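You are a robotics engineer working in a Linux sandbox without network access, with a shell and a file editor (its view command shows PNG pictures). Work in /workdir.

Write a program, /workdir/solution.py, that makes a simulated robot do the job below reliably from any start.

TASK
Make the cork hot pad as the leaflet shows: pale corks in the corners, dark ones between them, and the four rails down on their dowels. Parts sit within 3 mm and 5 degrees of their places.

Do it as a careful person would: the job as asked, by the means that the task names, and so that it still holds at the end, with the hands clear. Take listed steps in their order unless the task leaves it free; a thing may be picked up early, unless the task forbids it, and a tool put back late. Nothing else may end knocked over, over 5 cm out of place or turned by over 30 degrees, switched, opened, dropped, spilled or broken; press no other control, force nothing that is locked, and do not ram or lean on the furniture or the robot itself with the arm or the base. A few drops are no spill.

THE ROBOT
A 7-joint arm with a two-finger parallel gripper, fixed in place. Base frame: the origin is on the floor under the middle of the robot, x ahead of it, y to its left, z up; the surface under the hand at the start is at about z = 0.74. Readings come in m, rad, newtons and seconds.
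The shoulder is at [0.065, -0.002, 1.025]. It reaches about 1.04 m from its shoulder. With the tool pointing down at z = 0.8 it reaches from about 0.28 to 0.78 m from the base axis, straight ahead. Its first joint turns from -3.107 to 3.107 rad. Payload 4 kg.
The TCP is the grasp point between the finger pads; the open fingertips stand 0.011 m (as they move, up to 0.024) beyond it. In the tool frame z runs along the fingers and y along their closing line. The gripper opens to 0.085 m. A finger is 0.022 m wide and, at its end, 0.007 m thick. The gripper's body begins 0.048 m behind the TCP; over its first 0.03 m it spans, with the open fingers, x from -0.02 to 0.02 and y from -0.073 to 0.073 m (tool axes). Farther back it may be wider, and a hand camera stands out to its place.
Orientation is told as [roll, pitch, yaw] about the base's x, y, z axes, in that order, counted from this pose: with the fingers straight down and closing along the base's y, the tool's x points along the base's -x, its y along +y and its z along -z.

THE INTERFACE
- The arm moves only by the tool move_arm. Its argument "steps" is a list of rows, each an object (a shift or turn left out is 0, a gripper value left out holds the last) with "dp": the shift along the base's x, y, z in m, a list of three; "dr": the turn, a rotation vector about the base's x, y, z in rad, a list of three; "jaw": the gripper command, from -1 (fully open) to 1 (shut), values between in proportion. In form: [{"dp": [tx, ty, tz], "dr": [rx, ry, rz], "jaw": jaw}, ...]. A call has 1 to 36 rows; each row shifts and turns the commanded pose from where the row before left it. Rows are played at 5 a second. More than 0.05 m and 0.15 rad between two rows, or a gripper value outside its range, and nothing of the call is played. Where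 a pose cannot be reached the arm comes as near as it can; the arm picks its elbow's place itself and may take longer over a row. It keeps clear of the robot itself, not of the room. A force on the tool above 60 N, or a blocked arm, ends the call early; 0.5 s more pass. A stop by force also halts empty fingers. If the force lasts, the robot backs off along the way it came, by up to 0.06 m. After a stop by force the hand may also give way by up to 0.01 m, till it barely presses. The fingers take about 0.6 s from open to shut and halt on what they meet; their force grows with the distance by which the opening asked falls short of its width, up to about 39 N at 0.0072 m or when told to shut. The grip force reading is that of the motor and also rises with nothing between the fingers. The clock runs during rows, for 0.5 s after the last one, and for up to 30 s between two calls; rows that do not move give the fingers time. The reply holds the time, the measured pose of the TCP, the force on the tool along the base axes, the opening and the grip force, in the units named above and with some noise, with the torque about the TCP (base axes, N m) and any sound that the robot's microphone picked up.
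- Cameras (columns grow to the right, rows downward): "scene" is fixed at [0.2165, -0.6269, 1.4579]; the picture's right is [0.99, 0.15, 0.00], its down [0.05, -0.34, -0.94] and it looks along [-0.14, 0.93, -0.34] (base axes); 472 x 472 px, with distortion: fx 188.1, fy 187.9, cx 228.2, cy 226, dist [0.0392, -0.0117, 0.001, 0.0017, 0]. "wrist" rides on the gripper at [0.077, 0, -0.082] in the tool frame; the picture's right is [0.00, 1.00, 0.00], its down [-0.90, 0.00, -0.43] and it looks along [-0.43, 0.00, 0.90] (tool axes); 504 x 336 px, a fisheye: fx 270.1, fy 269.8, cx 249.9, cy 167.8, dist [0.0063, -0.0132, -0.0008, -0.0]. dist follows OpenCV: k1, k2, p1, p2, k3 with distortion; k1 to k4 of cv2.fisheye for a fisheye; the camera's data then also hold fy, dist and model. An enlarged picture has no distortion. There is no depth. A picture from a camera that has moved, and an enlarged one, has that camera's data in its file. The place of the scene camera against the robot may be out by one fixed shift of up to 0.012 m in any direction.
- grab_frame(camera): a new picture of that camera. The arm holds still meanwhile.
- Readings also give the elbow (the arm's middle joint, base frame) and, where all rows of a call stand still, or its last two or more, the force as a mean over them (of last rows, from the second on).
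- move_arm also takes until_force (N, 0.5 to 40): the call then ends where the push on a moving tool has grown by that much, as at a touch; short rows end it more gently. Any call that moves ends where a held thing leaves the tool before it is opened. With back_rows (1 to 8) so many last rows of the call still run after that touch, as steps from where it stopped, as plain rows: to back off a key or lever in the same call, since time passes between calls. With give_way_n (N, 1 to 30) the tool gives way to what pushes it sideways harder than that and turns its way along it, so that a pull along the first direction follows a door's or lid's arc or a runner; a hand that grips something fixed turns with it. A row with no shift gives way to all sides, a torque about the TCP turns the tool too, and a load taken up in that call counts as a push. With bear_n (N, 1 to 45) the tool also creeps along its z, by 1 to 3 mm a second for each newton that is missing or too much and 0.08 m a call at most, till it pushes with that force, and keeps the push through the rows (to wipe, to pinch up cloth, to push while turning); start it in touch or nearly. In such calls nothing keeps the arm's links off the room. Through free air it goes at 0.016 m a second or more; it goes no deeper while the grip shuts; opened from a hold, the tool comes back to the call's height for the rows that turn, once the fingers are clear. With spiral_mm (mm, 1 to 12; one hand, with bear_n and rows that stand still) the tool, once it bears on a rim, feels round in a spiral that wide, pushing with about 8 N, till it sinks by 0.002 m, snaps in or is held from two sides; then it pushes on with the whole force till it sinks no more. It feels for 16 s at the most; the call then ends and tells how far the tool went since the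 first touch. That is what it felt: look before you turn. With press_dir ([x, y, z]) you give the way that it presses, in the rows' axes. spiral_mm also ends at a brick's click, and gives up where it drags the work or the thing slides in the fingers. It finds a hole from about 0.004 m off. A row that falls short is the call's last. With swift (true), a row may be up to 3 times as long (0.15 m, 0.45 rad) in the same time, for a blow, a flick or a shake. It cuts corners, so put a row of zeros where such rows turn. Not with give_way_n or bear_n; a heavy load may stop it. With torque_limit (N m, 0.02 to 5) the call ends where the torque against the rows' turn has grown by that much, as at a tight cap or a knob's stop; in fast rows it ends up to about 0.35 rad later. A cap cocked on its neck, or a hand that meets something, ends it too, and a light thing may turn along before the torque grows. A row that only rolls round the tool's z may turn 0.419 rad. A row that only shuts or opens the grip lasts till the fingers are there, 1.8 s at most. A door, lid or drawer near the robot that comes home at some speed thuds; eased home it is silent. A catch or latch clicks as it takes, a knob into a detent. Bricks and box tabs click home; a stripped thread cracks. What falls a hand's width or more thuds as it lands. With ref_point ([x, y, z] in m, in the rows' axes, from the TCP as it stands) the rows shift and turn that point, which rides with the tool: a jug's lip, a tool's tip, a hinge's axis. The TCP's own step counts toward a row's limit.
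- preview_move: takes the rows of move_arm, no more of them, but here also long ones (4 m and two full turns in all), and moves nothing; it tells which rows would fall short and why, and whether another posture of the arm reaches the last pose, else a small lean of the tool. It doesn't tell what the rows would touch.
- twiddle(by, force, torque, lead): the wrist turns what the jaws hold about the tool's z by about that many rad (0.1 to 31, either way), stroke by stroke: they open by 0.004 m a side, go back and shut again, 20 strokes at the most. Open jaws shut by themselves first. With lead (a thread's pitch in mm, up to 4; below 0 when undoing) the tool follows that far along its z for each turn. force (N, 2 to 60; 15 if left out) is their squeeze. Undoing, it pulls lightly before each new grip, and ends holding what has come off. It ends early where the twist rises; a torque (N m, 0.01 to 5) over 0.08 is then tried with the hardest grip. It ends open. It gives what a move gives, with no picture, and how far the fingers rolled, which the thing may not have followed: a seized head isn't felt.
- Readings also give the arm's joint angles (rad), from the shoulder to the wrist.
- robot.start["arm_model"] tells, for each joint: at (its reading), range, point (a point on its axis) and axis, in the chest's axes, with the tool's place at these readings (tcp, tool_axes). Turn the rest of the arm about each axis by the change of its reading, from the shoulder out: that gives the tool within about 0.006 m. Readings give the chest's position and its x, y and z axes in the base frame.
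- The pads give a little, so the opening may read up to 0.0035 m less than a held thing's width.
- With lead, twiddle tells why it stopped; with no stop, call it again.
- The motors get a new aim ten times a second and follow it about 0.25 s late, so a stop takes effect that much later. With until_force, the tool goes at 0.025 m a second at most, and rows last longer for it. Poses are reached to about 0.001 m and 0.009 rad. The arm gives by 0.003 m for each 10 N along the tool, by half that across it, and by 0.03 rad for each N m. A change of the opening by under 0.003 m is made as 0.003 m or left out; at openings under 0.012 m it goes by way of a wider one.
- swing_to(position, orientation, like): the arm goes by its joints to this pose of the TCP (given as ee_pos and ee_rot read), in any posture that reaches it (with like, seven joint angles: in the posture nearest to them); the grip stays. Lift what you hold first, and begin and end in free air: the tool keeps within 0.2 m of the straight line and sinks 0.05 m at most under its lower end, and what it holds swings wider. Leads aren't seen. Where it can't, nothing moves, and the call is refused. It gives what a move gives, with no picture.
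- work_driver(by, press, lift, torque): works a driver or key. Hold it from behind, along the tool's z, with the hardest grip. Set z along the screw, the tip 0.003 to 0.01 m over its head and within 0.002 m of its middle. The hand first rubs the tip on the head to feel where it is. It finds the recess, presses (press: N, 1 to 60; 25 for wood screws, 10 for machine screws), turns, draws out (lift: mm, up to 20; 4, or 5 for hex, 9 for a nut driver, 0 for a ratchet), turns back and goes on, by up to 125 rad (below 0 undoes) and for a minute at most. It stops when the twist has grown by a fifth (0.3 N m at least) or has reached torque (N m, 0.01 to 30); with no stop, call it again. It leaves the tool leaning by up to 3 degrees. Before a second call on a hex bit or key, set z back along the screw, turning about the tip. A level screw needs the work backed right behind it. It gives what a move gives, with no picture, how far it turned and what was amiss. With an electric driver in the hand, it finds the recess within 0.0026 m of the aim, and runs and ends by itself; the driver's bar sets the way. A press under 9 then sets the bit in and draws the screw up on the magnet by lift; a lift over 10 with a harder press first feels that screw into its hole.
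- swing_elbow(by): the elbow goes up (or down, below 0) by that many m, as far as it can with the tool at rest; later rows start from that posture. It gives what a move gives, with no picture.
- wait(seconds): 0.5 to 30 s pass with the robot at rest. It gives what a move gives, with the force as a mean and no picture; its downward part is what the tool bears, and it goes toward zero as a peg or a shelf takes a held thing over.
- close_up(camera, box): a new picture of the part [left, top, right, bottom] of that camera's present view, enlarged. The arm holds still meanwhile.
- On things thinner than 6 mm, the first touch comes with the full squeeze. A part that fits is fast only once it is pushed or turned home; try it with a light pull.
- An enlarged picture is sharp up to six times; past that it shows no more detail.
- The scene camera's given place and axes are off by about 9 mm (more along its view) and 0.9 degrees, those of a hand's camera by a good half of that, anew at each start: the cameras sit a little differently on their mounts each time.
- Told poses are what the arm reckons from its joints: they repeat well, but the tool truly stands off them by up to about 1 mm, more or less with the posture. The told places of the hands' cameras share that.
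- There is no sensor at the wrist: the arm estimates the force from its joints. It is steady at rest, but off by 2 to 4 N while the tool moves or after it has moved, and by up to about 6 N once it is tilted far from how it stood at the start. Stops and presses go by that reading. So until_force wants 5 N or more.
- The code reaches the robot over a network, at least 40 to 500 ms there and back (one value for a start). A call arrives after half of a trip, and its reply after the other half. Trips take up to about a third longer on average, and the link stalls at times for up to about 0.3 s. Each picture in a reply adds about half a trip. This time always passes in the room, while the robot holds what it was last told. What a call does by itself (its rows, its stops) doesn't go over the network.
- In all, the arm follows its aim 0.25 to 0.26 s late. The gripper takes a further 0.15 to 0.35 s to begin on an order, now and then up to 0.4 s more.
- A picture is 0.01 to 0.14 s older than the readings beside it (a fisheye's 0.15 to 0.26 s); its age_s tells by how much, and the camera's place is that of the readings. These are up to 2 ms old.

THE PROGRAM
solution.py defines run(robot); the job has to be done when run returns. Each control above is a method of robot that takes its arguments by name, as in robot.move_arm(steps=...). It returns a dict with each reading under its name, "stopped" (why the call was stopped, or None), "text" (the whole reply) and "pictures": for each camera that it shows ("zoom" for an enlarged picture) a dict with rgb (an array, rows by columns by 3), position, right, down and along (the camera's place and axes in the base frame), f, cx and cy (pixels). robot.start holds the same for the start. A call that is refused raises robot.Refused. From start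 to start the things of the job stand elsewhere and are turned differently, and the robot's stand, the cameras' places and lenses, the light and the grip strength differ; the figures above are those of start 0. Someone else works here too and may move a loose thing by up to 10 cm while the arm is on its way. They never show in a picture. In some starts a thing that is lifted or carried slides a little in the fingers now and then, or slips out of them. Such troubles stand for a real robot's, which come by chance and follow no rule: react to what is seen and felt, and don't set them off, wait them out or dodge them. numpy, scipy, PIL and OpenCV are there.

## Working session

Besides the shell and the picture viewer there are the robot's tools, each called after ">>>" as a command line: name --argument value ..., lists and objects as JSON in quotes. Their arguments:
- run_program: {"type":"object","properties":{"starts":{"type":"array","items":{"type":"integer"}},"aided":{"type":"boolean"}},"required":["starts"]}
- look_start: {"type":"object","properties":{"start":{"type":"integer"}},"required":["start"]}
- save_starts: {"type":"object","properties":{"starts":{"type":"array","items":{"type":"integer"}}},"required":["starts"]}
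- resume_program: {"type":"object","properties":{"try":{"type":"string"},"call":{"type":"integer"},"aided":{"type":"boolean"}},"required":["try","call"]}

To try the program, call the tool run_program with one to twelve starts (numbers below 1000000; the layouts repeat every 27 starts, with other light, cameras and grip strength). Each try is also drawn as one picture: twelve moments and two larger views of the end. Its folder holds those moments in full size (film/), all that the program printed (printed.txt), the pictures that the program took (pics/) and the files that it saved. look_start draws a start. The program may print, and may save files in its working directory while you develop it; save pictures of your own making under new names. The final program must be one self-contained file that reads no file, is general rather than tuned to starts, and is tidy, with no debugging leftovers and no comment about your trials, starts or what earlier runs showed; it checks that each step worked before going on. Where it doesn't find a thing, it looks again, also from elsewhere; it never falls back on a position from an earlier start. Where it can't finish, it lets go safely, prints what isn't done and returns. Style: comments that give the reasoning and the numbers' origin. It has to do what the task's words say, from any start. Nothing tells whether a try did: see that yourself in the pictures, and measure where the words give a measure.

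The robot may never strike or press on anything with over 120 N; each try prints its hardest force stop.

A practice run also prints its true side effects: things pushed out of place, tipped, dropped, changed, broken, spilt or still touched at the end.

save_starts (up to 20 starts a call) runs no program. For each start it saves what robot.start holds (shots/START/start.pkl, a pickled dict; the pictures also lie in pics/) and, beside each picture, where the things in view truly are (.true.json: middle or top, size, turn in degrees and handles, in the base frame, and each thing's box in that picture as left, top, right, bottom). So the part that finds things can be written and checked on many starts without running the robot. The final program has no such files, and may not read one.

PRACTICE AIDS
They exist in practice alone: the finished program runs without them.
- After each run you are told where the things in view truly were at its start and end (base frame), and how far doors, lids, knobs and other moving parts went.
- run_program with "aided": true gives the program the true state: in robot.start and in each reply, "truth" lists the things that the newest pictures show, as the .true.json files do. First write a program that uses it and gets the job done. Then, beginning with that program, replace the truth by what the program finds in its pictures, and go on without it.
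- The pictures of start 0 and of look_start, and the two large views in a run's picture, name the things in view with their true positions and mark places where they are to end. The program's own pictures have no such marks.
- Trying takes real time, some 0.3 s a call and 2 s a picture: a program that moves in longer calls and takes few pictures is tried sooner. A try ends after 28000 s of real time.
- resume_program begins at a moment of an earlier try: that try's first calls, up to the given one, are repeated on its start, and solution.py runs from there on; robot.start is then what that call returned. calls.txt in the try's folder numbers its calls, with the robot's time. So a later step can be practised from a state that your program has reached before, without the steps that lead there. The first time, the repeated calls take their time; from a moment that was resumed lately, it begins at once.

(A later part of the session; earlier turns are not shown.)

```bash
cd /workdir; cat src/d_fit.py src/e_parts.py
```

```text
# ------------------------------------------------------------------------------ fitting by edges

LIGHT = np.full(3, 1 / 3)            # colour weights that rise with brightness
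RED, BLUE = np.eye(3)[[0, 2]]
LEVEL = [0, 1, 5]                    # what a thing lying flat may change: x, y and its yaw


def edge_loop(corners, spacing, weights):
    """Rows of point, direction and colour weights; the weighted colour is higher inside the loop."""
    points, directions = along_loop(corners, spacing)
    return np.hstack([points, directions, np.tile(weights, (len(points), 1))])


def outline(view, pose, corners, spacing, weights):
    return edge_loop(corners[view.rim(pose.at(corners))], spacing, weights)


# Blue print is dark in the red channel, yellow print in the blue one.
DOT_EDGES = np.vstack([edge_loop(circle(BLUE_DOT_R, at, 40), 0.002, -RED) for at in circle(DOT_OFFSET, UP * TILE_TOP, 4)]
                      + [edge_loop(circle(YELLOW_DOT_R, UP * TILE_TOP, 40), 0.002, -BLUE)])
BORDER_EDGES = edge_loop(circle(BORDER_HALF * np.sqrt(2), UP * TILE_TOP, 4) @ about_z(np.pi / 4), 0.004, RED)
HOLE_EDGES = np.vstack([edge_loop(circle(HOLE_R, (end * HOLE_OFFSET, 0, RAIL_H / 2), 40), 0.001, -LIGHT)
                        for end in (-1, 1)])
PLATE_CORNERS = PLATE.corners + UP * PLATE_TOP / 2


def plate_edges(view, pose):
    return outline(view, pose, PLATE_CORNERS, 0.004, view.warm)


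def rough_base_edges(view, pose):
    """Without the tile's border, which a wide search would mix up with the tile's own rim."""
    return np.vstack([plate_edges(view, pose), DOT_EDGES])


def base_edges(view, pose):
    return np.vstack([rough_base_edges(view, pose), BORDER_EDGES])


def cork_edges(view, pose):
    return outline(view, pose, CORK.corners, 0.002, view.warm)


def rail_edges(view, pose):
    return np.vstack([outline(view, pose, RAIL.corners, 0.003, view.warm * [0.7, 1, 1]), HOLE_EDGES])


class Trace:
    """Where a model's edges really lie in a picture, searched within reach across each edge."""

    MIN_STEP = 2.0           # grey levels a pixel; the grain of the smoothed picture is below 1

    def __init__(self, view, pose, edges, reach, clear=None):
        here = view.project(pose.at(edges[:, :3]))
        ahead = unit(view.project(pose.at(edges[:, :3] + 1e-4 * edges[:, 3:6])) - here)
        outward = ahead[:, ::-1] * [-1, 1]
        scale = view.focal[0] / np.linalg.norm(pose.at(edges[:, :3]) - view.camera.p, axis=1)
        span = np.maximum(reach * scale, 1.5)
        offsets = np.linspace(-1, 1, 25) * span[:, None]
        line = here[:, None] + offsets[..., None] * outward[:, None]
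        before, after = view.colours(line - 0.75 * outward[:, None]), view.colours(line + 0.75 * outward[:, None])
        drop = ((before - after) * edges[:, None, 6:]).sum(-1) / 1.5
        visible = view.shows(line, clear)
        drop[~visible] = 0
        rows, best = np.arange(len(edges)), drop.argmax(1).clip(1, 23)
        left, peak, right = (drop[rows, best + k] for k in (-1, 0, 1))
        found = (visible[:, 12] & visible[rows, best - 1] & visible[rows, best + 1]
                 & (peak > self.MIN_STEP) & (peak >= np.maximum(left, right)))
        shift = offsets[rows, best] + span / 24 * (right - left) / np.maximum(2 * peak - left - right, 1e-6)
        self.view, self.visible, self.total = view, visible[:, 12].sum(), len(edges)
        self.points = edges[found, :3]
        self.pixels = (here + shift[:, None] * outward)[found]
        self.normals = (outward / scale[:, None])[found]

    def misses(self, pose, camera=None):
        """How far each found edge point lies from the model's, in metres."""
        return ((self.view.project(pose.at(self.points), camera) - self.pixels) * self.normals).sum(1)

    def support(self, pose, within):
        """The share of the visible edge points that were found where the model has them."""
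        return (np.abs(self.misses(pose)) < within).sum() / max(self.visible, 1)

    def firmness(self, pose, within, size):
        """How many edge points, in effect, hold the pose against its least resisted level move."""
        misses = self.misses(pose)
        steps = 1e-4 * np.eye(6)[LEVEL] / [[1], [1], [size]]
        slopes = np.array([self.misses(pose.nudged(step)) - misses for step in steps])[:, np.abs(misses) < within]
        return np.linalg.eigvalsh(slopes @ slopes.T)[0] / 1e-8


def fit(view, pose, edges_of, reaches, free=LEVEL, clear=None):
    """Draws a pose onto its edges, searching ever closer. Gives the pose and its last trace."""
    def stepped(values):
        step = np.zeros(6)
        step[free] = values
        return pose.nudged(step)

    for reach in reaches:
        trace = Trace(view, pose, edges_of(view, pose), reach, clear)
        # The weak pull toward no change only settles what the picture leaves open.
        pose = stepped(least_squares(
            lambda x: np.r_[trace.misses(stepped(x)), x * np.where(np.array(free) < 3, 0.1, 0.003)] / reach,
            np.zeros(len(free)), loss="cauchy", f_scale=0.2, x_scale=0.001, max_nfev=15).x)
    return pose, trace


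# ------------------------------------------------------------------------ searching by template

class Chart:
    """A picture redrawn from above on a level plane, as a mask of what is warmer than the table."""

    def __init__(self, view, height, step, clear=None, slant=1.3):
        self.step = step
        radius = slant * (view.camera.p[2] - height)
        ticks = np.arange(-radius, radius, step)
        grid = level_grid(ticks, ticks)
        self.points = grid + [*view.camera.p[:2], height]
        pixels = view.project(self.points)
        self.known = (view.shows(pixels, clear) & (np.linalg.norm(grid, axis=-1) < radius)).astype(np.float32)
        self.warm = self.known * view.is_warm(view.colours(pixels))

    def candidates(self, shape, angles, least, count):
        """Poses at which the shape is warm within and has table round it, the best first."""
        band = 0.009
        size = int((np.hypot(*shape.half[:2]) + band) / self.step) + 1
        ticks = np.arange(-size, size + 1) * self.step
        grid = level_grid(ticks, ticks)
        best, best_angle = np.zeros_like(self.warm), np.zeros_like(self.warm)
        for angle in angles:
            distance = box_distance((grid @ about_z(angle))[..., :2], shape.half[:2])
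            # Seen aslant a body looks larger, so the band counts more the farther out it is.
            score = (self._mean(distance < 0, 0.0) - self._mean(distance.clip(0) * (distance < band), 1.0))
            best_angle[score > best] = angle
            best = np.maximum(best, score)
        window = np.ones([2 * int(min(shape.half[1], 0.03) / self.step) + 1] * 2, np.uint8)
        peaks = np.argwhere((best > least) & (best >= cv2.dilate(best, window)))
        peaks = sorted(map(tuple, peaks), key=lambda at: -best[at])
        return [Pose.flat(self.points[at], best_angle[at]) for at in peaks[:count]]

    def _mean(self, weights, unseen):
        kernel = (weights / weights.sum()).astype(np.float32)
        warm, known = (cv2.filter2D(layer, -1, kernel, borderType=cv2.BORDER_CONSTANT)
                       for layer in (self.warm, self.known))
        return np.where(known > 0.5, warm / np.maximum(known, 0.5), unseen)


# ----------------------------------------------------------------------------- finding the base

def search_base(view, table, clear=None):
    """The base anywhere in a picture, to a few millimetres; or None."""
    chart = Chart(view, table + PLATE_TOP / 2, 0.003, clear, slant=1.6)
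    for guess in chart.candidates(PLATE, np.radians(np.arange(0, 90, 3)), 0.4, 3):
        # Its height is left free, to take up the error in the camera's place.
        pose, trace = fit(view, guess.raised(-PLATE_TOP / 2), plate_edges, (0.015, 0.01, 0.006, 0.003),
                          LEVEL + [2], clear)
        if trace.support(pose, 0.002) > 0.65 and trace.visible > 0.5 * trace.total and abs(pose.p[2] - table) < 0.03:
            return pose
    return None


def fit_base(view, guess, clear):
    """The base from a guess that is within 4 mm. Gives it with its trace and its support."""
    pose, _ = fit(view, guess, rough_base_edges, (0.004, 0.002), clear=clear)
    pose, trace = fit(view, pose, base_edges, (0.0015, 0.001), clear=clear)
    return pose, trace, trace.support(pose, 0.0008)


def calibrate(views, base):
    """The camera's mount and the base, with the table's height, that agree with all views.
    Also gives the least support that any view lends them."""
    mount = np.zeros(6)
    poses = [fit(view, base, plate_edges, (0.02, 0.012, 0.006, 0.003), LEVEL + [2])[0] for view in views]
    for reach in (0.003, 0.003, 0.0015, 0.001, 0.001):
        traces = [Trace(view, pose, base_edges(view, pose), reach) for view, pose in zip(views, poses)]

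        def misses(x):
            pose = base.nudged(np.r_[x[6:9], 0, 0, x[9]])
            return np.concatenate([t.misses(pose, t.view.told.nudged(x[:6])) for t in traces] + [0.02 * x[:6]]) / reach

        x = least_squares(misses, np.r_[mount, np.zeros(4)], loss="soft_l1", f_scale=0.2, x_scale=0.001).x
        mount, base = x[:6], base.nudged(np.r_[x[6:9], 0, 0, x[9]])
        poses = [base] * len(views)
        for view in views:
            view.camera = view.told.nudged(mount)
    return mount, base, min(trace.support(base, 0.0007) for trace in traces)


def divider_contrast(view, base):
    """How much brighter than their sides the pockets' dividing walls look, were this the base."""
    run = np.linspace(-0.015, 0.015, 11)[:, None]
    contrast = []
    for seat in POCKETS[::2]:
        cell, pose = np.round(seat.pose.p / CELL) * CELL + UP * WALL_TOP, base @ seat.pose
        line = base.at(cell) + run * pose.R[:, 0]
        left, top, right = (view.colours(view.project(line + k * WALL * pose.R[:, 1])) @ LIGHT for k in (-1, 0, 1))
        contrast.append(np.mean((2 * top - left - right) / (top + 1)))
    return np.mean(contrast)
# ------------------------------------------------------------------------------ finding the parts

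def facing_colour(view, pose):
    """Median colour along the side of a cork that faces the camera."""
    middle = unit(pose.local(view.camera.p) * [0, 1, 1]) * CORK_R
    points = np.linspace(-0.012, 0.012, 9)[:, None] * [1, 0, 0] + middle
    return np.median(view.colours(view.project(pose.at(points))), 0)


def shade_of(view, pose):
    """Green over red is about 0.6 on a dark cork and 0.8 on a pale one, once the colour cast is
    taken out (the table's red over blue is 0.9 in neutral light). Greyer things are no corks."""
    red, green, _ = facing_colour(view, pose)
    ratio = green / (red + 1e-6) * np.sqrt(-view.warm[2] / 0.9)
    return "dark" if ratio < 0.68 else "pale" if ratio < 0.9 else None


def far_hole(view, pose):
    """How far along a held rail its far hole seems to lie from where it belongs. The camera sees
    only that hole's unlit wall, so it is a black spot in any light."""
    end = -np.sign(pose.local(view.camera.p)[0]) * HOLE_OFFSET
    shifts = np.arange(-0.02, 0.02, 0.0002)
    light = view.colours(view.project(pose.at(shifts[:, None] * [1, 0, 0] + [end, 0, RAIL_H / 2]))) @ LIGHT
    weights = np.maximum((light.min() + np.median(light)) / 2 - light, 0) + 1e-9
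    return np.average(shifts, weights=weights)


def spot_parts(view, table, hidden):
    """The corks and rails that lie on the table in this picture, outside the hidden bodies."""
    parts = []
    for shape, edges_of, step, least in ((RAIL, rail_edges, 4, 0.5), (CORK, cork_edges, 12, 0.4)):
        clear = view.without(hidden + [part.body for part in parts], 0.002)
        chart = Chart(view, table + shape.half[2], 0.002, clear, slant=1.1)
        for guess in chart.candidates(shape, np.radians(np.arange(0, 180, step)), least, 24):
            pose, trace = fit(view, guess, edges_of, (0.006, 0.004, 0.0025), clear=clear)
            part = Part("rail" if shape is RAIL else shade_of(view, pose), pose)
            # A rail's long sides fit anywhere along it, so one of its holes has to be there too.
            fits = trace.support(pose, 0.0013) > 0.7 and trace.visible > 0.75 * trace.total
            if shape is RAIL:
                fits = fits and Trace(view, pose, HOLE_EDGES, 0.002, clear).support(pose, 0.001) > 0.4
            if fits and part.kind and not any(other.overlaps(part) for other in parts):
                parts.append(part)
    return parts


# ---------------------------------------------------------------------------- finding the room

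def bare_table(views, frame, xs, ys):
    """On a grid in a frame, with a row for each y: what any view shows, and shows as bare table."""
    grid = frame.at(level_grid(xs, ys))
    known = bare = np.zeros(grid.shape[:2], bool)
    for view in views:
        pixels = view.project(grid)
        colours, shown = view.colours(pixels), view.shows(pixels)
        known, bare = known | shown, bare | (shown & ~view.is_warm(colours) & (colours[..., 2] > 50))
    return known, cv2.morphologyEx(bare.astype(np.uint8), cv2.MORPH_OPEN, np.ones((5, 5))) > 0


def table_border(views, frame, across):
    """Where the table is seen to end along a frame's x axis, as a pose whose x axis points back
    onto it; None if that is out of sight."""
    out = np.arange(0.1, 0.75, 0.003)
    known, bare = bare_table(views, frame, out, across)
    last = out[len(out) - 1 - bare[:, ::-1].argmax(1)]
    ends = bare.any(1) & ((known & (out > last[:, None])).sum(1) > 35)
    if ends.mean() < 0.5:
        return None
    slope, offset = siegelslopes(last[ends], across[ends])
    return frame @ Pose.flat([offset, 0, 0], np.pi - np.arctan(slope))


def find_leaflet(views, base):
    """The leaflet behind the base, as a block that leans back from its lower edge; or None. That
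    edge is where the table begins to be covered for longer than by a cork."""
    frame, out, across = base @ quarter_turn(1), np.arange(0.1, 0.4, 0.003), np.arange(-0.12, 0.12, 0.003)
    covered = ~bare_table(views, frame, out, across)[1]
    begins = np.lib.stride_tricks.sliding_window_view(covered, 22, axis=1).all(2)
    if begins.any(1).mean() < 0.5:
        return None
    slope, offset = siegelslopes(out[begins.argmax(1)][begins.any(1)], across[begins.any(1)])
    edge = frame @ Pose.flat([offset, 0, 0], -np.arctan(slope))
    across = np.arange(-0.5, 0.5, 0.003)
    beside = across[bare_table(views, edge, np.arange(0.009, 0.027, 0.003), across)[1].all(1)]
    right, left = beside[beside < 0].max(initial=-0.5), beside[beside > 0].min(initial=0.5)
    leaning = edge.nudged([0, (left + right) / 2, 0, 0, LEAFLET_SLOPE, 0])
    return Shape.block(0.3, left - right + 0.01, 0.5), leaning.nudged([0.15, 0, 0.15, 0, 0, 0])


# -------------------------------------------------------------------- finding what has changed

class Change:
    """What is new on and round the base between two pictures from the same place, each given with
    the base's pose. The map lies in the plane of the wall tops. It is 1 where something new is,
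    somewhat below 0 where nothing is, and 0 where the pictures cannot tell."""

    HALF, STEP = 0.24, 0.001

    def __init__(self, before, after, known):
        ticks = np.arange(-self.HALF, self.HALF, self.STEP)
        self.grid = level_grid(ticks, ticks) + UP * WALL_TOP
        (old_view, old_base), (view, base) = before, after
        old_pixels, pixels = old_view.project(old_base.at(self.grid)), view.project(base.at(self.grid))
        shown = old_view.shows(old_pixels) & view.shows(pixels, view.without(known, 0.002))
        colours = view.colours(pixels)
        old, new = np.log(old_view.colours(old_pixels) + 15), np.log(colours + 15)
        new -= np.median((new - old)[shown], 0)
        window = np.ones((3, 3), np.uint8)
        step = new - np.clip(new, cv2.erode(old, window), cv2.dilate(old, window))
        share = np.clip(np.abs(step).max(2) / 0.08, 0, 1) * view.is_warm(colours)
        self.map = cv2.GaussianBlur((shown * (1.4 * share - 0.4)).astype(np.float32), (0, 0), 1.5)
        self.eye = base.local(view.camera.p)

    def along_sight(self, points, height):
        return self.eye + (points - self.eye) * (height - self.eye[2]) / (points[..., 2:] - self.eye[2])

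    def at(self, points):
        spots = (self.along_sight(points, WALL_TOP)[..., :2] + self.HALF) / self.STEP
        return cv2.remap(self.map, spots.astype(np.float32), None, cv2.INTER_LINEAR)


def explain_change(changes, shape):
    """The pose, in the base's frame, at which a part covers most of what is new in all views, and
    the share that is new of what it covers. It may lie anyhow, so the search starts from many
    poses over the new spots and breeds the best of them, with ever smaller changes."""
    random = np.random.default_rng(0)
    spots = changes[0].grid[changes[0].map > 0.6]
    if len(spots) < 100:
        return None, 0.0
    ring = np.vstack([circle(0.9 * shape.half[1], count=8)[:, ::-1], np.zeros((2, 3))])
    body = np.vstack([ring + [x, 0, 0] for x in np.linspace(-0.95, 0.95, 12) * shape.half[0]])

    def scores(middles, axes):
        side = unit(np.cross(UP, axes))
        points = middles[:, None] + body @ np.stack([axes, side, np.cross(axes, side)], 1)
        return np.mean([change.at(points).mean(1) for change in changes], 0)

    count = 2000
    middles = changes[0].along_sight(random.choice(spots, count), random.uniform(0.008, 0.045, (count, 1)))
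    axes = unit(random.normal(size=(count, 3)) * [1, 1, 0.005 / shape.half[0]])
    for spread in np.geomspace(0.006, 0.0005, 12):
        best = np.argsort(-scores(middles, axes))[:count // 25].repeat(25)
        middles = middles[best] + random.normal(size=(count, 3)) * spread
        axes = unit(axes[best] + random.normal(size=(count, 3)) * spread / shape.half[0])
    found = scores(middles, axes)
    middle, (x, y, z) = middles[found.argmax()], axes[found.argmax()]
    return Pose(middle, about_z(np.arctan2(y, x)) @ turn([0, -np.arcsin(z), 0])), found.max()
```

```bash
cd /workdir; cat src/f_bench.py src/g_plan.py
```

```text
# ----------------------------------------------------------------------------------- the bench

def hand_points(opening):
    """Points on the fingers, close enough together to meet a dowel, and on the hand's bulk."""
    t = np.linspace(0, 1, 7)[:, None, None]
    fingers = []
    for sections in finger_sections(opening):
        levels = np.vstack([sections[:3], sections[2] + t[1:] * (sections[3] - sections[2])])
        for left, right in ((levels[:, 0], levels[:, 2]), (levels[:, 1], levels[:, 3])):
            fingers.append((left + t * (right - left)).reshape(-1, 3))
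        fingers.append(sections[4:].reshape(-1, 3))
    camera = box_corners(0.022, 0.025, -0.024, 0.024) + CAMERA_AT
    wrist = [circle(0.05, (0, 0, z), 12) for z in (-0.06, -0.31)]
    wrist_camera = box_corners(0.02, 0.047, -0.19, -0.155) + [0.06, 0, 0]
    return np.vstack(fingers + wrist + [camera, wrist_camera])


# The base as blocks: the plate, the walled field, the tile and the eight dowels.
BASE_BLOCKS = [upright(PLATE_HALF, PLATE_TOP), upright(1.5 * CELL + WALL / 2, WALL_TOP), TILE] + [
    upright(DOWEL_R, DOWEL_TOP, seat.pose.at([end * HOLE_OFFSET, 0, 0])) for seat in RAIL_SEATS for end in (-1, 1)]


class Bench:
    """What is known of the table: the base, what is seated in it, the loose parts and the room."""

    def __init__(self, robot, arm):
        self.robot, self.arm = robot, arm
        self.camera_places = []  # in the tool's frame, as told with each picture
        self.mount = np.zeros(6)
        self.base = None
        self.seated = []         # the seats that have been filled
        self.loose = []
        self.held = None         # a part, posed in the tool's frame
        self.obstacles = []      # the leaflet and the walls, as (shape, pose) pairs
        self.borders = []        # of the table
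        self.tidy_views = None   # the last pair of pictures in which nothing lay astray on the base

    @property
    def table(self):
        return TABLE_GUESS if self.base is None else self.base.p[2]

    def look(self):
        picture = self.robot.grab_frame(camera="wrist")["pictures"]["wrist"]
        self.camera_places.append(self.arm.pose.local(picture["position"]))
        return View(picture, np.median(self.camera_places, 0), self.mount, self.arm.opening)

    def in_hand(self, view):
        return [] if self.held is None else [(self.held.shape, view.tool @ self.held.pose)]

    # ---- room to move

    def assembly(self):
        return [(shape, self.base @ pose) for shape, pose in BASE_BLOCKS + [part.body for part in self.seated]]

    def gap(self, points, but=None):
        """The least distance from points to anything that stands on the table, but one part."""
        bodies = self.assembly() + [part.body for part in self.loose if part is not but]
        middle = points[points[:, 2].argmin()]
        return min([shape.distance(pose.local(points)).min() for shape, pose in bodies
                    if np.linalg.norm(pose.p - middle) < shape.half[0] + 0.15], default=1.0)

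    def room(self, points):
        """The least distance from points to the leaflet and to walls."""
        return min([shape.distance(pose.local(points)).min() for shape, pose in self.obstacles], default=1.0)

    def travel(self, goal, opening=None):
        """Takes the tool to a pose through the free air above the parts; gently, if it holds one.
        Where turning on the way would bring the hand too near the leaflet or a wall, it turns
        nearer to the open table in front of the base."""
        arm, start = self.arm, self.arm.aim
        points, step = hand_points(max(opening or 0, arm.opening)), 0.04
        if self.held:
            points, step = np.vstack([points, self.held.pose.at(self.held.shape.corners)]), 0.025
        needed = min(0.012, self.room(start.at(points)) - 0.001, self.room(goal.at(points)) - 0.001)
        routes = [[goal]]
        if self.obstacles:
            hub = self.base.at([0, -0.14, max(start.p[2], goal.p[2]) - self.table])
            for share in (0.25, 0.5, 1.0):
                for end in (start, goal):
                    via = end.p + share * (hub - end.p)
                    routes.append([Pose(via, start.R), Pose(via, goal.R), goal])
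        for route in routes:
            poses = [pose for a, b in zip([start] + route, route) for pose in arm.between(a, b)]
            if all(self.room(pose.at(points)) >= needed for pose in poses):
                break
        arrived = arm.move(*route, opening=opening, step=step, rest=2)
        if arrived:
            arm.raise_elbow()
            arm.settle()
        return arrived

    def view_from(self, target, yaw, pitch, distance, across=0.0, down=-0.12):
        """A picture in which target lies at this distance and bearing from the camera."""
        rotation = about_z(yaw) @ turn([0, pitch, 0]) @ DOWN
        sight = rotation @ CAMERA_AXES @ unit(np.array([across, down, 1.0]))
        pose = Pose(target - distance * sight - rotation @ CAMERA_AT, rotation)
        pose = self.arm.leaned_into_reach(pose, target)
        if pose is None or not self.arm.can_take(pose) or self.room(pose.at(hand_points(MAX_OPENING))) < 0.01:
            return None
        return self.look() if self.travel(pose, None if self.held else MAX_OPENING) else None

    # ---- the base

    def find_base(self):
        """Looks for the base from high up, turning the hand where it is until it comes in sight,
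        and takes it for the base only if its pockets are seen from nearer by."""
        arm = self.arm
        perch = np.r_[arm.aim.p[:2], self.table + 0.27]
        azimuth = arm.azimuth(perch)
        for turned in (None, -1.6, -2.6, -0.6, -3.6, -4.6):
            if turned is not None:
                arm.swing(tool_pose(perch, azimuth + turned))
            hint = search_base(self.look(), self.table)
            if hint is None or np.linalg.norm((hint.p - arm.shoulder)[:2]) > 0.9:
                continue
            bearing = arm.azimuth(hint.p)
            near = tool_pose(np.r_[hint.p[:2] - 0.1 * heading(bearing)[:2], perch[2]], bearing - np.pi / 2)
            arm.swing(arm.leaned_into_reach(near, hint.p))
            arm.move(opening=MAX_OPENING, rest=3)
            view = self.look()
            base = search_base(view, self.table)
            if base is not None:
                turns = [base @ quarter_turn(quarter) for quarter in range(4)]
                turns = [pose for pose in turns if pose.R[:, 1] @ heading(bearing) > 0]
                base = max(turns, key=lambda pose: divider_contrast(view, pose))
                if divider_contrast(view, base) > 0.1:
                    return Pose(np.r_[base.p[:2], self.table], base.R)
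        raise Trouble("the base was not found")

    def calibrate(self):
        """Finds the base, the table's height and the camera's mount. Three yaws show where the
        camera sits round the tool's axis, pitches and distances show heights, and shifts across
        the picture its roll. If the views disagree, the base was moved meanwhile."""
        stations = ((1, 0, 0.16, 0.4), (1, 0, 0.16, -0.4), (0, 0.3, 0.28, 0), (0, 0, 0.17, 0.35), (0, -0.3, 0.2, -0.2),
                    (2, 0, 0.16, 0.35), (2, 0.3, 0.16, -0.3), (2, -0.3, 0.28, 0))
        for _ in range(3):
            base = self.find_base()
            views = [self.view_from(base.p + UP * TILE_TOP, base.yaw - quarters * np.pi / 2, pitch, distance, across)
                     for quarters, pitch, distance, across in stations]
            views = [view for view in views if view is not None]
            if len(views) >= 5:
                mount, base, support = calibrate(views, base)
                if support > 0.7:
                    self.mount, self.base = mount, base
                    return views
        raise Trouble("the camera could not be calibrated on the base")

    def correct_height(self, by):
        """Pictures give the camera's height over the base well, but not how much of it is the
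        mount's. So what a touch adds to the base's height, it adds to the camera's too."""
        self.base = self.base.raised(by)
        self.mount = self.mount - np.r_[by * CAMERA_AXES[2], 0, 0, 0]
        for part in self.loose:
            part.pose = part.pose.raised(by)

    def clear_of_parts(self, view):
        return view.without([(seat.shape, self.base @ seat.pose) for seat in self.seated] + self.in_hand(view)
                            + [part.body for part in self.loose if part.astray])

    def base_is_gone(self, view):
        """For pictures from the side, in which the plate's upper edge may pass for its lower one."""
        pose, trace, support = fit_base(view, self.base, self.clear_of_parts(view))
        DEBUG("side", None, (trace.visible, round(support, 2)), mm(self.base.local(pose.p)))
        return trace.visible > 50 and support < 0.45

    def track_base(self, view):
        """Brings the base up to date from a picture taken above it. False if that is not sure."""
        clear = self.clear_of_parts(view)
        pose, trace, support = fit_base(view, self.base, clear)
        if support < 0.8:
            ticks = np.linspace(-0.012, 0.012, 5)
            pose, trace, support = max((fit_base(view, self.base.shifted([x, y, 0]), clear) for x in ticks for y in ticks),
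                                       key=lambda found: found[2])
        DEBUG("track", None, (trace.visible, round(support, 2), round(trace.firmness(pose, 0.0008, PLATE_HALF), 1)), (mm(self.base.local(pose.p)), round(np.degrees(pose.yaw - self.base.yaw), 2)))
        # The tile alone has a firmness of about 0.5, and gives the yaw to a fifth of a degree.
        sure = trace.visible > 50 and support > 0.7 and trace.firmness(pose, 0.0008, PLATE_HALF) > 0.25
        if sure:
            self.base = pose
        return sure

    def look_over_base(self):
        """Two pictures of the whole base from above, 0.19 m apart, each with the base's pose. A
        part that has fallen on the tile may keep the base from being tracked, but not from being seen."""
        for _ in range(3):
            views = [self.view_from(self.base.p + UP * WALL_TOP, self.base.yaw - np.pi / 2, 0.2, 0.28, across, -0.2)
                     for across in (0.35, -0.35)]
            if all(view and (self.track_base(view) or not self.base_is_gone(view)) for view in views):
                return [(view, self.base) for view in views]
            self.refind_base()
        raise Trouble("the base could not be looked over")

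    def refind_base(self):
        """Looks for a base that has been moved. It keeps its height, and its sides their names.
        The first look is from afar, the second from near by and past whatever the hand holds."""
        for quarters, pitch, across in ((1, 0.2, 0.35), (0, 0.3, -0.35), (2, 0.3, 0.35), (1, 0.0, -0.35)):
            yaw = self.base.yaw - quarters * np.pi / 2
            view = self.view_from(self.base.p, yaw, pitch, 0.35, across)
            if view is None:
                continue
            chart = Chart(view, self.table + RAIL_H, 0.003, view.without(self.in_hand(view)), slant=1.6)
            known = self.base
            for found in chart.candidates(PLATE, known.yaw + np.radians(np.arange(-44, 45, 2)), 0.4, 2):
                self.base = Pose.flat([*found.p[:2], self.table], known.yaw + wrap(found.yaw - known.yaw))
                view = self.view_from(self.base.p + UP * TILE_TOP, yaw, 0.0, 0.19, across, -0.2)
                if view is not None and self.track_base(view):
                    return
                self.base = known
        raise Trouble("the base was moved and not found again")

    # ---- the loose parts

    def note_parts(self, view):
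        """Takes in the parts that a picture shows, and forgets those where it shows bare table."""
        hidden = self.assembly()
        seen = spot_parts(view, self.table, hidden)
        for part in list(self.loose):
            pixels = view.project(part.spine())
            again = [new for new in seen if new.overlaps(part) or part.overlaps(new)]
            if again and again[0].kind == part.kind:
                part.pose, part.astray = again[0].pose, False
                seen.remove(again[0])
            elif again or (view.shows(pixels) & ~view.is_warm(view.colours(pixels))).mean() > 0.3:
                self.loose.remove(part)
        self.loose += seen

    def survey(self, reach=0.1):
        """Looks over the table on both sides of the base, along a line reach in front of it.
        The last view is pitched, so that the hand stays well short of what may stand to the left."""
        views = []
        for x, pitch in ((0.46, 0.15), (0.26, 0.0), (0.08, 0.0), (-0.08, 0.0), (-0.15, 0.2)):
            target = self.base.at([x - 0.3 * np.tan(0.33 + pitch), -reach, 0])
            view = self.view_from(target, self.base.yaw - np.pi, -pitch, 0.3 / np.cos(0.33 + pitch))
            if view is not None:
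                views.append(view)
                self.note_parts(view)
        return views

    def find_room(self, views):
        """Notes the table's borders. One to a side may be a wall; the one in front is open."""
        for quarters, across in ((0, (-0.18, 0.1)), (2, (-0.1, 0.18)), (3, (-0.25, 0.25))):
            border = table_border(views, self.base @ quarter_turn(quarters), np.arange(*across, 0.003))
            if border is not None:
                self.borders.append(border)
                if quarters != 3:
                    self.obstacles.append((Shape.block(1, 3, 3), border.nudged([-0.5, 0, 0, 0, 0, 0])))
        leaflet = find_leaflet(views, self.base)
        if leaflet is not None:
            self.obstacles.append(leaflet)

    def newcomer(self, views, kind):
        """The part that has come to lie on or near the base since it was last seen tidy, or None."""
        known = [part.body for part in self.loose]
        changes = [Change(before, after, known) for before, after in zip(self.tidy_views, views)]
        pose, share = explain_change(changes, RAIL if kind == "rail" else CORK)
        DEBUG("change", self, (kind, pose, share), (self.tidy_views, views))
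        return Part(kind, self.base @ pose, astray=True) if share > 0.25 else None
# -------------------------------------------------------------------------------------- planning

TRAVEL = 0.06                # fingertips over the table: a held part then clears the seated corks by 15 mm
SQUEEZE = 0.009              # asked of the fingers beyond a part's width; 7.2 mm give the full force
HOOK_GAP, HOOK_OPENING = 0.008, 0.05     # how the fingers stand behind the plate to draw it nearer


@dataclass(frozen=True)
class Grip:
    """A way to hold a part from above."""
    width: float
    cover: float             # how far the fingertips reach down past its top
    slack: float             # by how much less will still do
    yaw: float               # the tool's, against the part's
    lean: float              # the most that the tool may lean about its closing line
    roll: float              # and about another line, which turns the part about its length


# The pockets leave no room beside a cork, so it is held by its ends, just short of its axis. A
# rail is held by its top third, since the fingers have to stop above the seated corks. The other
# two grips only serve to move a part to where it can be taken so.
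BY_ENDS = Grip(CORK_LEN, 0.0095, 0.003, np.pi / 2, 0.6, 0.0)
BY_TOP = Grip(RAIL_W, 0.0055, 0.0, 0.0, 0.0, 0.0)
BY_FLANKS = Grip(2 * CORK_R, 0.015, 0.003, 0.0, 0.5, 0.5)
BY_SIDES = Grip(RAIL_W, 0.009, 0.004, 0.0, 0.5, 0.35)


def seating_grip(part):
    return BY_TOP if part.kind == "rail" else BY_ENDS


@dataclass(frozen=True)
class Reach:
    """A pose of the tool at a part, and how wide the fingers stand there when they do not hold."""
    tool: Pose
    opening: float
    grip: Grip
    lean: float
    cost: float


def hover_over(bench, tool, width):
    """The tool raised to where it travels: higher than usual while something lies on the base."""
    height = TRAVEL + 0.025 * any(part and part.astray for part in bench.loose + [bench.held])
    return tool.raised(max(bench.table + height - tool.at([0, 0, tip_depth(width)])[2], 0.01))


def leaned_to_suit(bench, tool, about, axis, limit, opening):
    """The tool leaned toward the robot, about an axis if one is given, until the arm reaches it
    and the pose above it with room for the hand. Gives the pose and its lean, or None."""
    arm, points = bench.arm, hand_points(opening)
    best_axis = np.cross(heading(arm.azimuth(about)), UP)
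    axis = best_axis if axis is None else axis * np.copysign(1.0, axis @ best_axis)
    for lean in np.arange(0, limit + 1e-6, 0.01):
        pose = tool.swung(axis * lean, about)
        if arm.can_take(pose) and arm.can_take(hover_over(bench, pose, opening)) and bench.room(pose.at(points)) > 0.008:
            return pose, lean
    return None


def turn_needed(arm, pose):
    return abs(arm.winding(pose)[0] - arm.winding(arm.aim)[0])


def plan_pick(bench, part, grip, pose=None):
    """The best way to bring the open fingers round a part (were it at pose), or None."""
    pose = pose or part.pose
    depth = tip_depth(grip.width) - grip.cover + part.shape.half[2]
    options = []
    for flip, along in product((0, np.pi), (0.0, -0.035, 0.035) if grip is BY_SIDES else (0.0,)):
        middle = pose.at([along, 0, 0])
        upright = tool_pose(middle + UP * depth, pose.yaw + grip.yaw + flip)
        found = (leaned_to_suit(bench, upright, middle, upright.R[:, 1], grip.lean, grip.width + 0.01)
                 or leaned_to_suit(bench, upright, middle, None, grip.roll, grip.width + 0.01))
        if found is None:
            continue
        # Wide fingers forgive more; narrower or higher ones fit between close neighbours.
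        for play, rise in product((0.016, 0.01, 0.007, 0.0045), {0.0, grip.slack / 2, grip.slack}):
            tool, lean = found[0].raised(rise), found[1]
            points = np.vstack([tool.at(hand_points(grip.width + extra)) for extra in (0, play)])
            gap = bench.gap(points, but=part)
            if gap > 0.0015 and points[:, 2].min() > bench.table + 0.0015 and bench.room(points) > 0.006:
                cost = (lean + 0.04 * turn_needed(bench.arm, tool) + 20 * abs(along) + 150 * rise
                        - 25 * play - 60 * min(gap, 0.004))
                options.append(Reach(tool, grip.width + play, grip, lean, cost))
    return min(options, key=lambda reach: reach.cost, default=None)


def held_squarely(seat):
    """The pose in the tool of a part for this seat that has been taken as planned."""
    grip = seating_grip(seat)
    return tool_pose(UP * (tip_depth(grip.width) - grip.cover + seat.shape.half[2]), grip.yaw).inverse()


def plan_seating(bench, seat, in_hand, base=None):
    """Where the tool lets go of a part over its seat: as low as the fingers can go. in_hand is
    the part's pose in the tool. Out of plumb reach a cork is leaned, but a rail is not: its
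    inner finger would meet the corks before the holes had caught the dowels."""
    target, grip, options = (base or bench.base) @ seat.pose, seating_grip(seat), []
    opening = grip.width + 0.005
    # A cork leans about its own axis at no cost, and end down only a little.
    tangential = abs(target.R[:, 0] @ heading(bench.arm.azimuth(target.p))) < 0.7
    axis, limit = (target.R[:, 0], 0.25) if tangential else (target.R[:, 1], 0.1)
    for flip in (target, target @ quarter_turn(2)):
        found = leaned_to_suit(bench, flip @ in_hand.inverse(), target.p, axis, limit * (grip is BY_ENDS), opening)
        if found is None:
            continue
        tool, lean = found
        points = np.vstack([tool.at(hand_points(width)) for width in (grip.width, opening)])
        for rise in np.arange(0.0005, 0.03, 0.0005):
            if base or bench.gap(points + UP * rise) > 0.0007:
                cost = 3 * lean + 0.04 * turn_needed(bench.arm, tool) + 20 * rise
                options.append(Reach(tool.raised(rise), opening, grip, lean, cost))
                break
    return min(options, key=lambda reach: reach.cost, default=None)


def plan_touch(bench, body, along):
    """The tool with its shut fingertips on top of a body in the base, along it from its middle."""
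    shape, pose = body[0], bench.base @ body[1]
    point = pose.at([along, 0, shape.half[2]])
    tools = []
    for flip in (0, np.pi):
        tool = tool_pose(point + UP * tip_depth(0), pose.yaw + flip)
        found = leaned_to_suit(bench, tool, point, None, 0.3, 0.0)
        if found:
            tools.append(found[0].raised(point[2] - found[0].at(hand_points(0))[:, 2].min()))
    return min(tools, key=lambda tool: turn_needed(bench.arm, tool), default=None)


def plan_hook(bench):
    """The tool with both fingers just behind the plate, between its dowels, 2 mm over the table."""
    edge = bench.base.at([0, PLATE_HALF + HOOK_GAP, 0.002])
    tool = tool_pose(edge + FINGER_WIDTH / 2 * bench.base.R[:, 1] + UP * tip_depth(HOOK_OPENING),
                     bench.base.yaw - np.pi / 2)
    return leaned_to_suit(bench, tool, edge, bench.base.R[:, 0], 0.65, HOOK_OPENING)


def lane(bench, length):
    """The block of room that the base passes through when drawn so far toward the robot."""
    return Shape.block(2 * PLATE_HALF, length, TILE_TOP), bench.base @ Pose.flat([0, -PLATE_HALF - length / 2, 0.01], 0)


def plan_set_down(bench, part, reach):
    """The shortest shift that takes a part, held so, to bare table where it can be taken for
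    seating. The lane in front of the base stays free."""
    ticks = np.arange(-0.4, 0.401, 0.015)
    drop = bench.table + part.shape.half[2] - part.pose.p[2]
    shifts = sorted((np.array([x, y, drop]) for x in ticks for y in ticks), key=np.linalg.norm)
    fingers, (shape, pose) = reach.tool.at(hand_points(reach.opening)), lane(bench, 0.05)
    for shift in shifts:
        spine, tool = part.spine() + shift, reach.tool.shifted(shift)
        if (np.linalg.norm((part.pose.p + shift - bench.arm.shoulder)[:2]) < 0.67
                and all(border.local(spine)[:, 0].min() > 0.05 for border in bench.borders)
                and shape.distance(pose.local(spine)).min() > 0.03 and bench.room(spine) > 0.04
                and bench.gap(spine, but=part) > 0.038 and bench.gap(fingers + shift, but=part) > 0.005
                and bench.arm.can_take(tool) and bench.room(fingers + shift) > 0.01
                and plan_pick(bench, part, seating_grip(part), Pose.flat(part.pose.p + shift, part.pose.yaw))):
            return shift
    return None
```

```bash
cd /workdir; cat src/h_job.py
```

```text
# --------------------------------------------------------------------------------------- the job

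TOUCH = 8.0                  # newtons that end a move down; the force reading is off by up to 4
STIFFNESS = 2300.0           # newtons for each metre that the aim lies under a fingertip that presses


class Job:
    def __init__(self, robot):
        self.arm = Arm(robot)
        self.bench = Bench(robot, self.arm)
        self.taken = None        # the part last taken, as it lay, and how it was reached
        self.hole_mark = 0.0     # where a held rail's far hole was seen as it was gripped

    # ---- taking and letting go

    def holds(self, grip):
        """The pads give by up to 3.5 mm; empty fingers close by the whole squeeze."""
        return -0.0055 < self.arm.opening - grip.width < 0.003

    def check_hold(self):
        if self.bench.held and not self.holds(self.taken[1].grip):
            DEBUG("lost", self, self.bench.look(), None)
            self.bench.held = None
            raise Dropped

    def rise(self, opening=None, rest=0):
        self.arm.move(hover_over(self.bench, self.arm.aim, self.arm.opening), opening=opening, step=0.015, rest=rest)
        self.check_hold()

    def let_go(self, opening):
        self.check_hold()
        self.arm.set_fingers(opening)
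        self.bench.held = None
        self.rise()

    def approach(self, part, grip):
        """Goes over a part and looks at it again from there. Gives the way to reach it, or None."""
        bench = self.bench
        reach = plan_pick(bench, part, grip)
        for _ in range(3):
            if reach is None or not bench.travel(hover_over(bench, reach.tool, grip.width), reach.opening):
                break
            view = bench.look()
            if bench.base_is_gone(view):
                bench.refind_base()
            bench.note_parts(view)
            reach = plan_pick(bench, part, grip) if part in bench.loose else None
            if (reach and np.linalg.norm(hover_over(bench, reach.tool, grip.width).p - self.arm.aim.p) < 0.012
                    and turn_needed(self.arm, reach.tool) < 0.2):
                return reach
        return None

    def take(self, part, grip):
        """Lifts a part. True if it is in the hand."""
        arm, bench = self.arm, self.bench
        reach = self.approach(part, grip)
        if reach is None:
            return False
        arm.move(hover_over(bench, reach.tool, grip.width).raised(-0.015), opening=reach.opening, rest=2)
        arm.move(reach.tool, step=0.005, until_force=TOUCH)
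        if arm.pose.p[2] < reach.tool.p[2] + 0.0015 + grip.slack:
            arm.set_fingers(grip.width - SQUEEZE)
            DEBUG("gripped", self, part, reach)
            if self.holds(grip):
                self.note_grip(part, reach)
                self.rise()
                return True
            arm.set_fingers(reach.opening)
        DEBUG("take failed", self, part, reach)
        self.rise()
        return False

    def note_grip(self, part, reach):
        """Works out how a part sits in the hand. The pads centre it between them."""
        bench = self.bench
        # A cork is the same however it is rolled, so it counts as upright in the hand.
        roll = yaw_and_lean(reach.tool)[1] * (reach.grip is BY_ENDS)
        pose = reach.tool.inverse() @ part.pose.swung(roll, part.pose.p)
        if reach.grip is BY_TOP:
            view = bench.look()
            pose = Pose(view.tool.local(part.pose.p) * [1, 0, 1], pose.R)
            self.hole_mark = far_hole(view, view.tool @ pose)
            DEBUG("mark", None, mm(self.hole_mark), mm(pose.p - reach.tool.local(part.pose.p)))
        bench.held, self.taken = Part(part.kind, pose, astray=part.astray), (part, reach)
        bench.loose.remove(part)

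    def set_down(self):
        """Lays the held part on the nearest bare table that suits; failing that, where it was."""
        bench, (part, reach) = self.bench, self.taken
        shift = plan_set_down(bench, part, reach)
        shift = np.zeros(3) if shift is None else shift
        down = reach.tool.shifted(shift)
        bench.travel(hover_over(bench, down, reach.grip.width))
        self.check_hold()
        self.arm.move(down.raised(0.0003), step=0.005, until_force=TOUCH)
        self.let_go(reach.opening)
        bench.loose.append(Part(part.kind, Pose.flat(part.pose.p + shift, part.pose.yaw), part.failures + 1))
        DEBUG("shifted", self, part, reach)

    def shift(self, part):
        """Moves a part to where it lies free, by another grip each time. True if it was taken up."""
        grips = [grip for grip in ((BY_SIDES,) if part.kind == "rail" else (BY_FLANKS, BY_ENDS))
                 if plan_pick(self.bench, part, grip)]
        taken = bool(grips) and self.take(part, grips[part.failures % len(grips)])
        if taken:
            self.set_down()
        return taken

    def fetch(self, seat):
        """Gets a part for this seat into the hand: the handiest one, or one that is first freed."""
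        bench, grip = self.bench, seating_grip(seat)
        lines = [0.1, 0.22, -0.02]
        for _ in range(16):
            parts = [part for part in bench.loose if part.kind == seat.kind and part.failures < 8]
            if not parts:
                if not lines:
                    break
                bench.survey(lines.pop(0))
                continue
            plans = [(part, plan_pick(bench, part, grip)) for part in parts]
            plans = [(reach.cost + np.linalg.norm(part.pose.p - bench.base.at(seat.pose.p)) + part.failures, part)
                     for part, reach in plans if reach]
            if plans:
                part = min(plans, key=lambda plan: plan[0])[1]
                if self.take(part, grip):
                    return
            else:
                part = min(parts, key=lambda part: part.failures)
                gaps = {other: other.shape.distance(other.pose.local(part.spine())).min() for other in bench.loose}
                any(self.shift(other) for other in sorted(gaps, key=gaps.get) if gaps[other] < 0.045)
            part.failures += 1
        raise Trouble(f"no {name_of(seat)} could be found and taken")

    # ---- touching

    def touch(self, body, force=TOUCH, along=0.0, rub=0.0):
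        """Presses on a body in the base with shut fingers, if asked rubbing it round by so much.
        Gives how far above its due height its top was felt."""
        arm, bench = self.arm, self.bench
        top = plan_touch(bench, body, along)
        if top is None:
            raise Trouble("the base is out of reach")
        bench.travel(hover_over(bench, top, 0.0), 0.0)
        arm.move(top.raised(0.016), rest=0)
        arm.move(top.raised(-force / STIFFNESS - 0.003), step=0.003, until_force=force)
        if rub:
            self.wiggle(arm.aim.raised(-0.002), rub)
        height = arm.pose.p[2] - top.p[2]
        DEBUG("touched", self, mm(height), force)
        self.rise()
        return height

    def wiggle(self, about, radius, *onward):
        ring = [about.shifted(radius * heading(angle)) for angle in np.arange(11) * np.pi / 5]
        self.arm.move(about, *ring, about, *onward, rest=2)

    def press_home(self, seat):
        """Feels whether a part is down in this seat. A loose rail slides down by itself; one that
        stands high is pushed and rubbed over each dowel in turn."""
        height = self.touch(seat.body)
        for force in (15, 25) if seat.kind == "rail" else ():
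            if 0.0015 < height < 0.0175:
                for end in (-1, 1):
                    self.touch(seat.body, force, end * HOLE_OFFSET, rub=0.0015)
                height = self.touch(seat.body)
        return -0.0025 < height < (0.0015 if seat.kind == "rail" else 0.002)

    # ---- the base

    def feel_height(self):
        """Pictures leave the table's height in doubt by a millimetre; a touch on the tile does not."""
        for _ in range(3):
            self.bench.look_over_base()
            height = self.touch(TILE)
            if abs(height) < 0.003:
                return self.bench.correct_height(height)
        raise Trouble("the base's tile was not felt where it was seen")

    def bring_into_reach(self, seat):
        """Draws the base toward the robot, by no more than this seat needs."""
        arm, bench = self.arm, self.bench
        for _ in range(4):
            toward = -bench.base.R[:, 1]
            needed = next((pull for pull in np.arange(0, 0.2, 0.002)
                           if plan_seating(bench, seat, held_squarely(seat), bench.base.shifted(toward * pull))), None)
            if needed == 0:
                return
            hook = needed and plan_hook(bench)
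            if not hook:
                break
            pull, (tool, lean) = needed + 0.003, hook
            shape, pose = lane(bench, pull)
            for part in [part for part in bench.loose if shape.distance(pose.local(part.spine())).min() < 0.025]:
                self.shift(part)
            bench.travel(hover_over(bench, tool, HOOK_OPENING), HOOK_OPENING)
            if not bench.track_base(bench.look()):
                bench.refind_base()
                continue
            tool = tool.shifted(plan_hook(bench)[0].p - tool.p)
            # The leaning fingers meet the plate's upper edge, 8 mm above their tips.
            end = tool.shifted(toward * (pull + HOOK_GAP - 0.008 * np.tan(lean)))
            if arm.move(tool, step=0.005, until_force=TOUCH):
                arm.move(end, step=0.005, until_force=20)
                bench.base = bench.base.shifted(toward * max(pull - (end.p - arm.pose.p) @ toward, 0))
                arm.move(arm.aim.shifted(-toward * 0.005), rest=0)
            self.rise()
            DEBUG("drawn", self, bench.look(), (pull, lean))
            bench.tidy_views = bench.look_over_base()
        raise Trouble("the base could not be brought into reach")

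    # ---- seating

    def bring_over(self, seat):
        """Carries the held part over its seat and looks at the base from there. Gives the way to
        let it go; None if the base keeps moving or has left the reach."""
        bench = self.bench
        for _ in range(4):
            reach = plan_seating(bench, seat, bench.held.pose)
            if reach is None:
                break
            bench.travel(hover_over(bench, reach.tool, reach.grip.width))
            self.check_hold()
            view, known = bench.look(), bench.base
            sure = bench.track_base(view)
            DEBUG("hover", self, view, (sure, seat.pose, bench.held.pose))
            if not sure:
                bench.refind_base()
            elif np.linalg.norm(bench.base.p - known.p) < 0.008:
                return plan_seating(bench, seat, bench.held.pose)
        return None

    def seat_cork(self, seat):
        """A cork that has gone down between the walls can only roll to the middle of its pocket."""
        arm, bench = self.arm, self.bench
        reach = self.bring_over(seat)
        if reach is None:
            return
        arm.move(reach.tool.raised(0.02), rest=0)
        self.check_hold()
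        arm.move(reach.tool, step=0.005, until_force=TOUCH)
        DEBUG("down", self, seat.pose, reach)
        self.check_hold()
        if (arm.pose @ bench.held.pose).p[2] - CORK_R - bench.table < WALL_TOP - 0.001:
            self.let_go(reach.opening)
        else:
            self.rise()

    def seat_rail(self, seat):
        """Lines the held rail up with its dowels from just above, and hooks it on. One that has
        slid or tipped in the fingers stays there, to be laid down and taken afresh."""
        arm, bench = self.arm, self.bench
        for _ in range(3):
            reach = self.bring_over(seat)
            if reach is None:
                return
            arm.move(reach.tool.raised(0.012), step=0.01, rest=2)
            arm.settle()
            self.check_hold()
            view = bench.look()
            slid = abs(far_hole(view, view.tool @ bench.held.pose) - self.hole_mark)
            DEBUG("slid", self, view, mm(slid))
            bench.track_base(view)
            reach = plan_seating(bench, seat, bench.held.pose)
            if reach and slid < 0.001 and self.catch_dowels(seat, reach):
                return self.let_go(reach.opening)
            self.rise()
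            if slid >= 0.001:
                return

    def catch_dowels(self, seat, reach):
        """Lowers the held rail until its holes have caught both dowels, whose chamfers forgive
        1.1 mm. A rail that stands on them holds the tool over 2 mm too high; it is then moved
        round under a light push until it drops. Neighbouring rails leave it half a millimetre
        and stand higher than the dowels, so it passes their tops a little to the side."""
        arm, bench = self.arm, self.bench
        underside = (reach.tool @ bench.held.pose).p[2] - RAIL_H / 2 - bench.table
        meeting = reach.tool.raised(DOWEL_TOP - underside)
        caught = meeting.raised(-min(0.003, DOWEL_TOP - underside))
        aside = np.zeros(3)
        for other in bench.seated:
            if other.kind == "rail" and abs(other.pose.R[:, 0] @ seat.pose.R[:, 0]) < 0.5:
                # Its end abuts the one neighbour, and the other one's end abuts its inner side.
                at_end = seat.pose.local(other.pose.p)[0] < 0
                aside += bench.base.R @ seat.pose.R @ ([0.0013, 0, 0] if at_end else [0, -0.0013, 0])
        arm.move(meeting.shifted(aside).raised(0.004), step=0.005, rest=1)
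        arm.move(meeting.shifted(aside).raised(0.0002), step=0.002, rest=1)
        arm.move(meeting.shifted(0.15 * aside), caught, step=0.001, rest=2)
        for radius in (0.0012, 0.0016, 0.0022, None):
            DEBUG("down", self, seat.pose, Reach(caught, 0, None, radius or 0, 0))
            self.check_hold()
            high = arm.pose.p[2] - caught.p[2]
            if high < 0.0011:
                return arm.move(reach.tool, step=0.002, rest=1)
            if radius:
                self.wiggle(caught.raised(max(high - 0.002, 0)), radius, caught)
        return False

    # ---- the whole

    def advance(self, seat):
        """Takes a stray part off the base if there is one; else tries to fill this seat."""
        stray = next((part for part in self.bench.loose if part.astray), None)
        if stray is not None:
            self.shift(stray)
            return
        self.bring_into_reach(seat)
        self.fetch(seat)
        (self.seat_rail if seat.kind == "rail" else self.seat_cork)(seat)
        if self.bench.held:
            self.set_down()

    def review(self, tries):
        """Finds out where the part that last left the hand has come to rest, whether it was let
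        go or slipped: in a seat of its kind, astray on the base, or on the table."""
        bench, kind = self.bench, self.taken[0].kind
        bench.loose = [part for part in bench.loose if not part.astray]
        views = bench.look_over_base()
        part = bench.newcomer(views, kind)
        if part is not None:
            free = [seat for seat in SEATS if seat not in bench.seated and seat.shape is part.shape]
            seat = min(free, key=lambda seat: part.misfit(bench.base @ seat.pose))
            misfit = part.misfit(bench.base @ seat.pose)
            DEBUG("misfit", None, mm(misfit), seat.kind)
            if seat.kind == kind != "rail" and misfit < 0.004:
                bench.seated.append(seat)
            elif seat.kind == kind and misfit < (0.02 if kind == "rail" else 0.01):
                if not self.press_home(seat):
                    part.failures = tries
                    bench.loose.append(part)
                    return
                bench.seated.append(seat)
                views = bench.look_over_base()
            else:
                part.failures = tries
                if misfit < 0.005:
                    part.pose = bench.base @ seat.pose
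                bench.loose.append(part)
                for view, _ in views:
                    bench.note_parts(view)
        if not any(part.astray for part in bench.loose):
            bench.tidy_views = views

    def fill(self, seat):
        for tries in range(12):
            try:
                self.advance(seat)
            except Dropped:
                self.rise()
            self.review(tries)
            if seat in self.bench.seated:
                return
        raise Trouble(f"a {name_of(seat)} would not go into its place")

    def do(self):
        bench = self.bench
        bench.find_room(bench.calibrate() + bench.survey())
        self.feel_height()
        DEBUG("surveyed", self, None, None)
        for _ in range(3):
            bench.tidy_views = bench.look_over_base()
            for seat in SEATS:
                if seat not in bench.seated:
                    self.fill(seat)
            # Later steps may have disturbed earlier ones, so every part gets a last light press.
            bench.seated = [seat for seat in SEATS if self.press_home(seat)]
            if len(bench.seated) == len(SEATS):
                return
        raise Trouble("parts did not stay in their places")

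    def withdraw(self):
        """Lays down what is in the hand, and takes the open hand up and toward the robot."""
        try:
            if self.bench.held:
                self.rise()
                self.set_down()
        except Dropped:
            pass
        self.rise(MAX_OPENING, rest=3)
        self.arm.move(self.arm.aim.shifted(0.04 * (UP - heading(self.arm.azimuth(self.arm.aim.p)))))


def name_of(part):
    return "rail" if part.kind == "rail" else f"{part.kind} cork"


def run(robot):
    job = Job(robot)
    try:
        job.do()
        print("The hot pad is assembled.")
    except (Trouble, robot.Refused) as trouble:
        missing = [name_of(seat) for seat in SEATS if seat not in job.bench.seated]
        print(f"Not finished: {trouble}. Still missing:",
              ", ".join(f"{missing.count(name)} x {name}" for name in sorted(set(missing))))
    job.withdraw()
```

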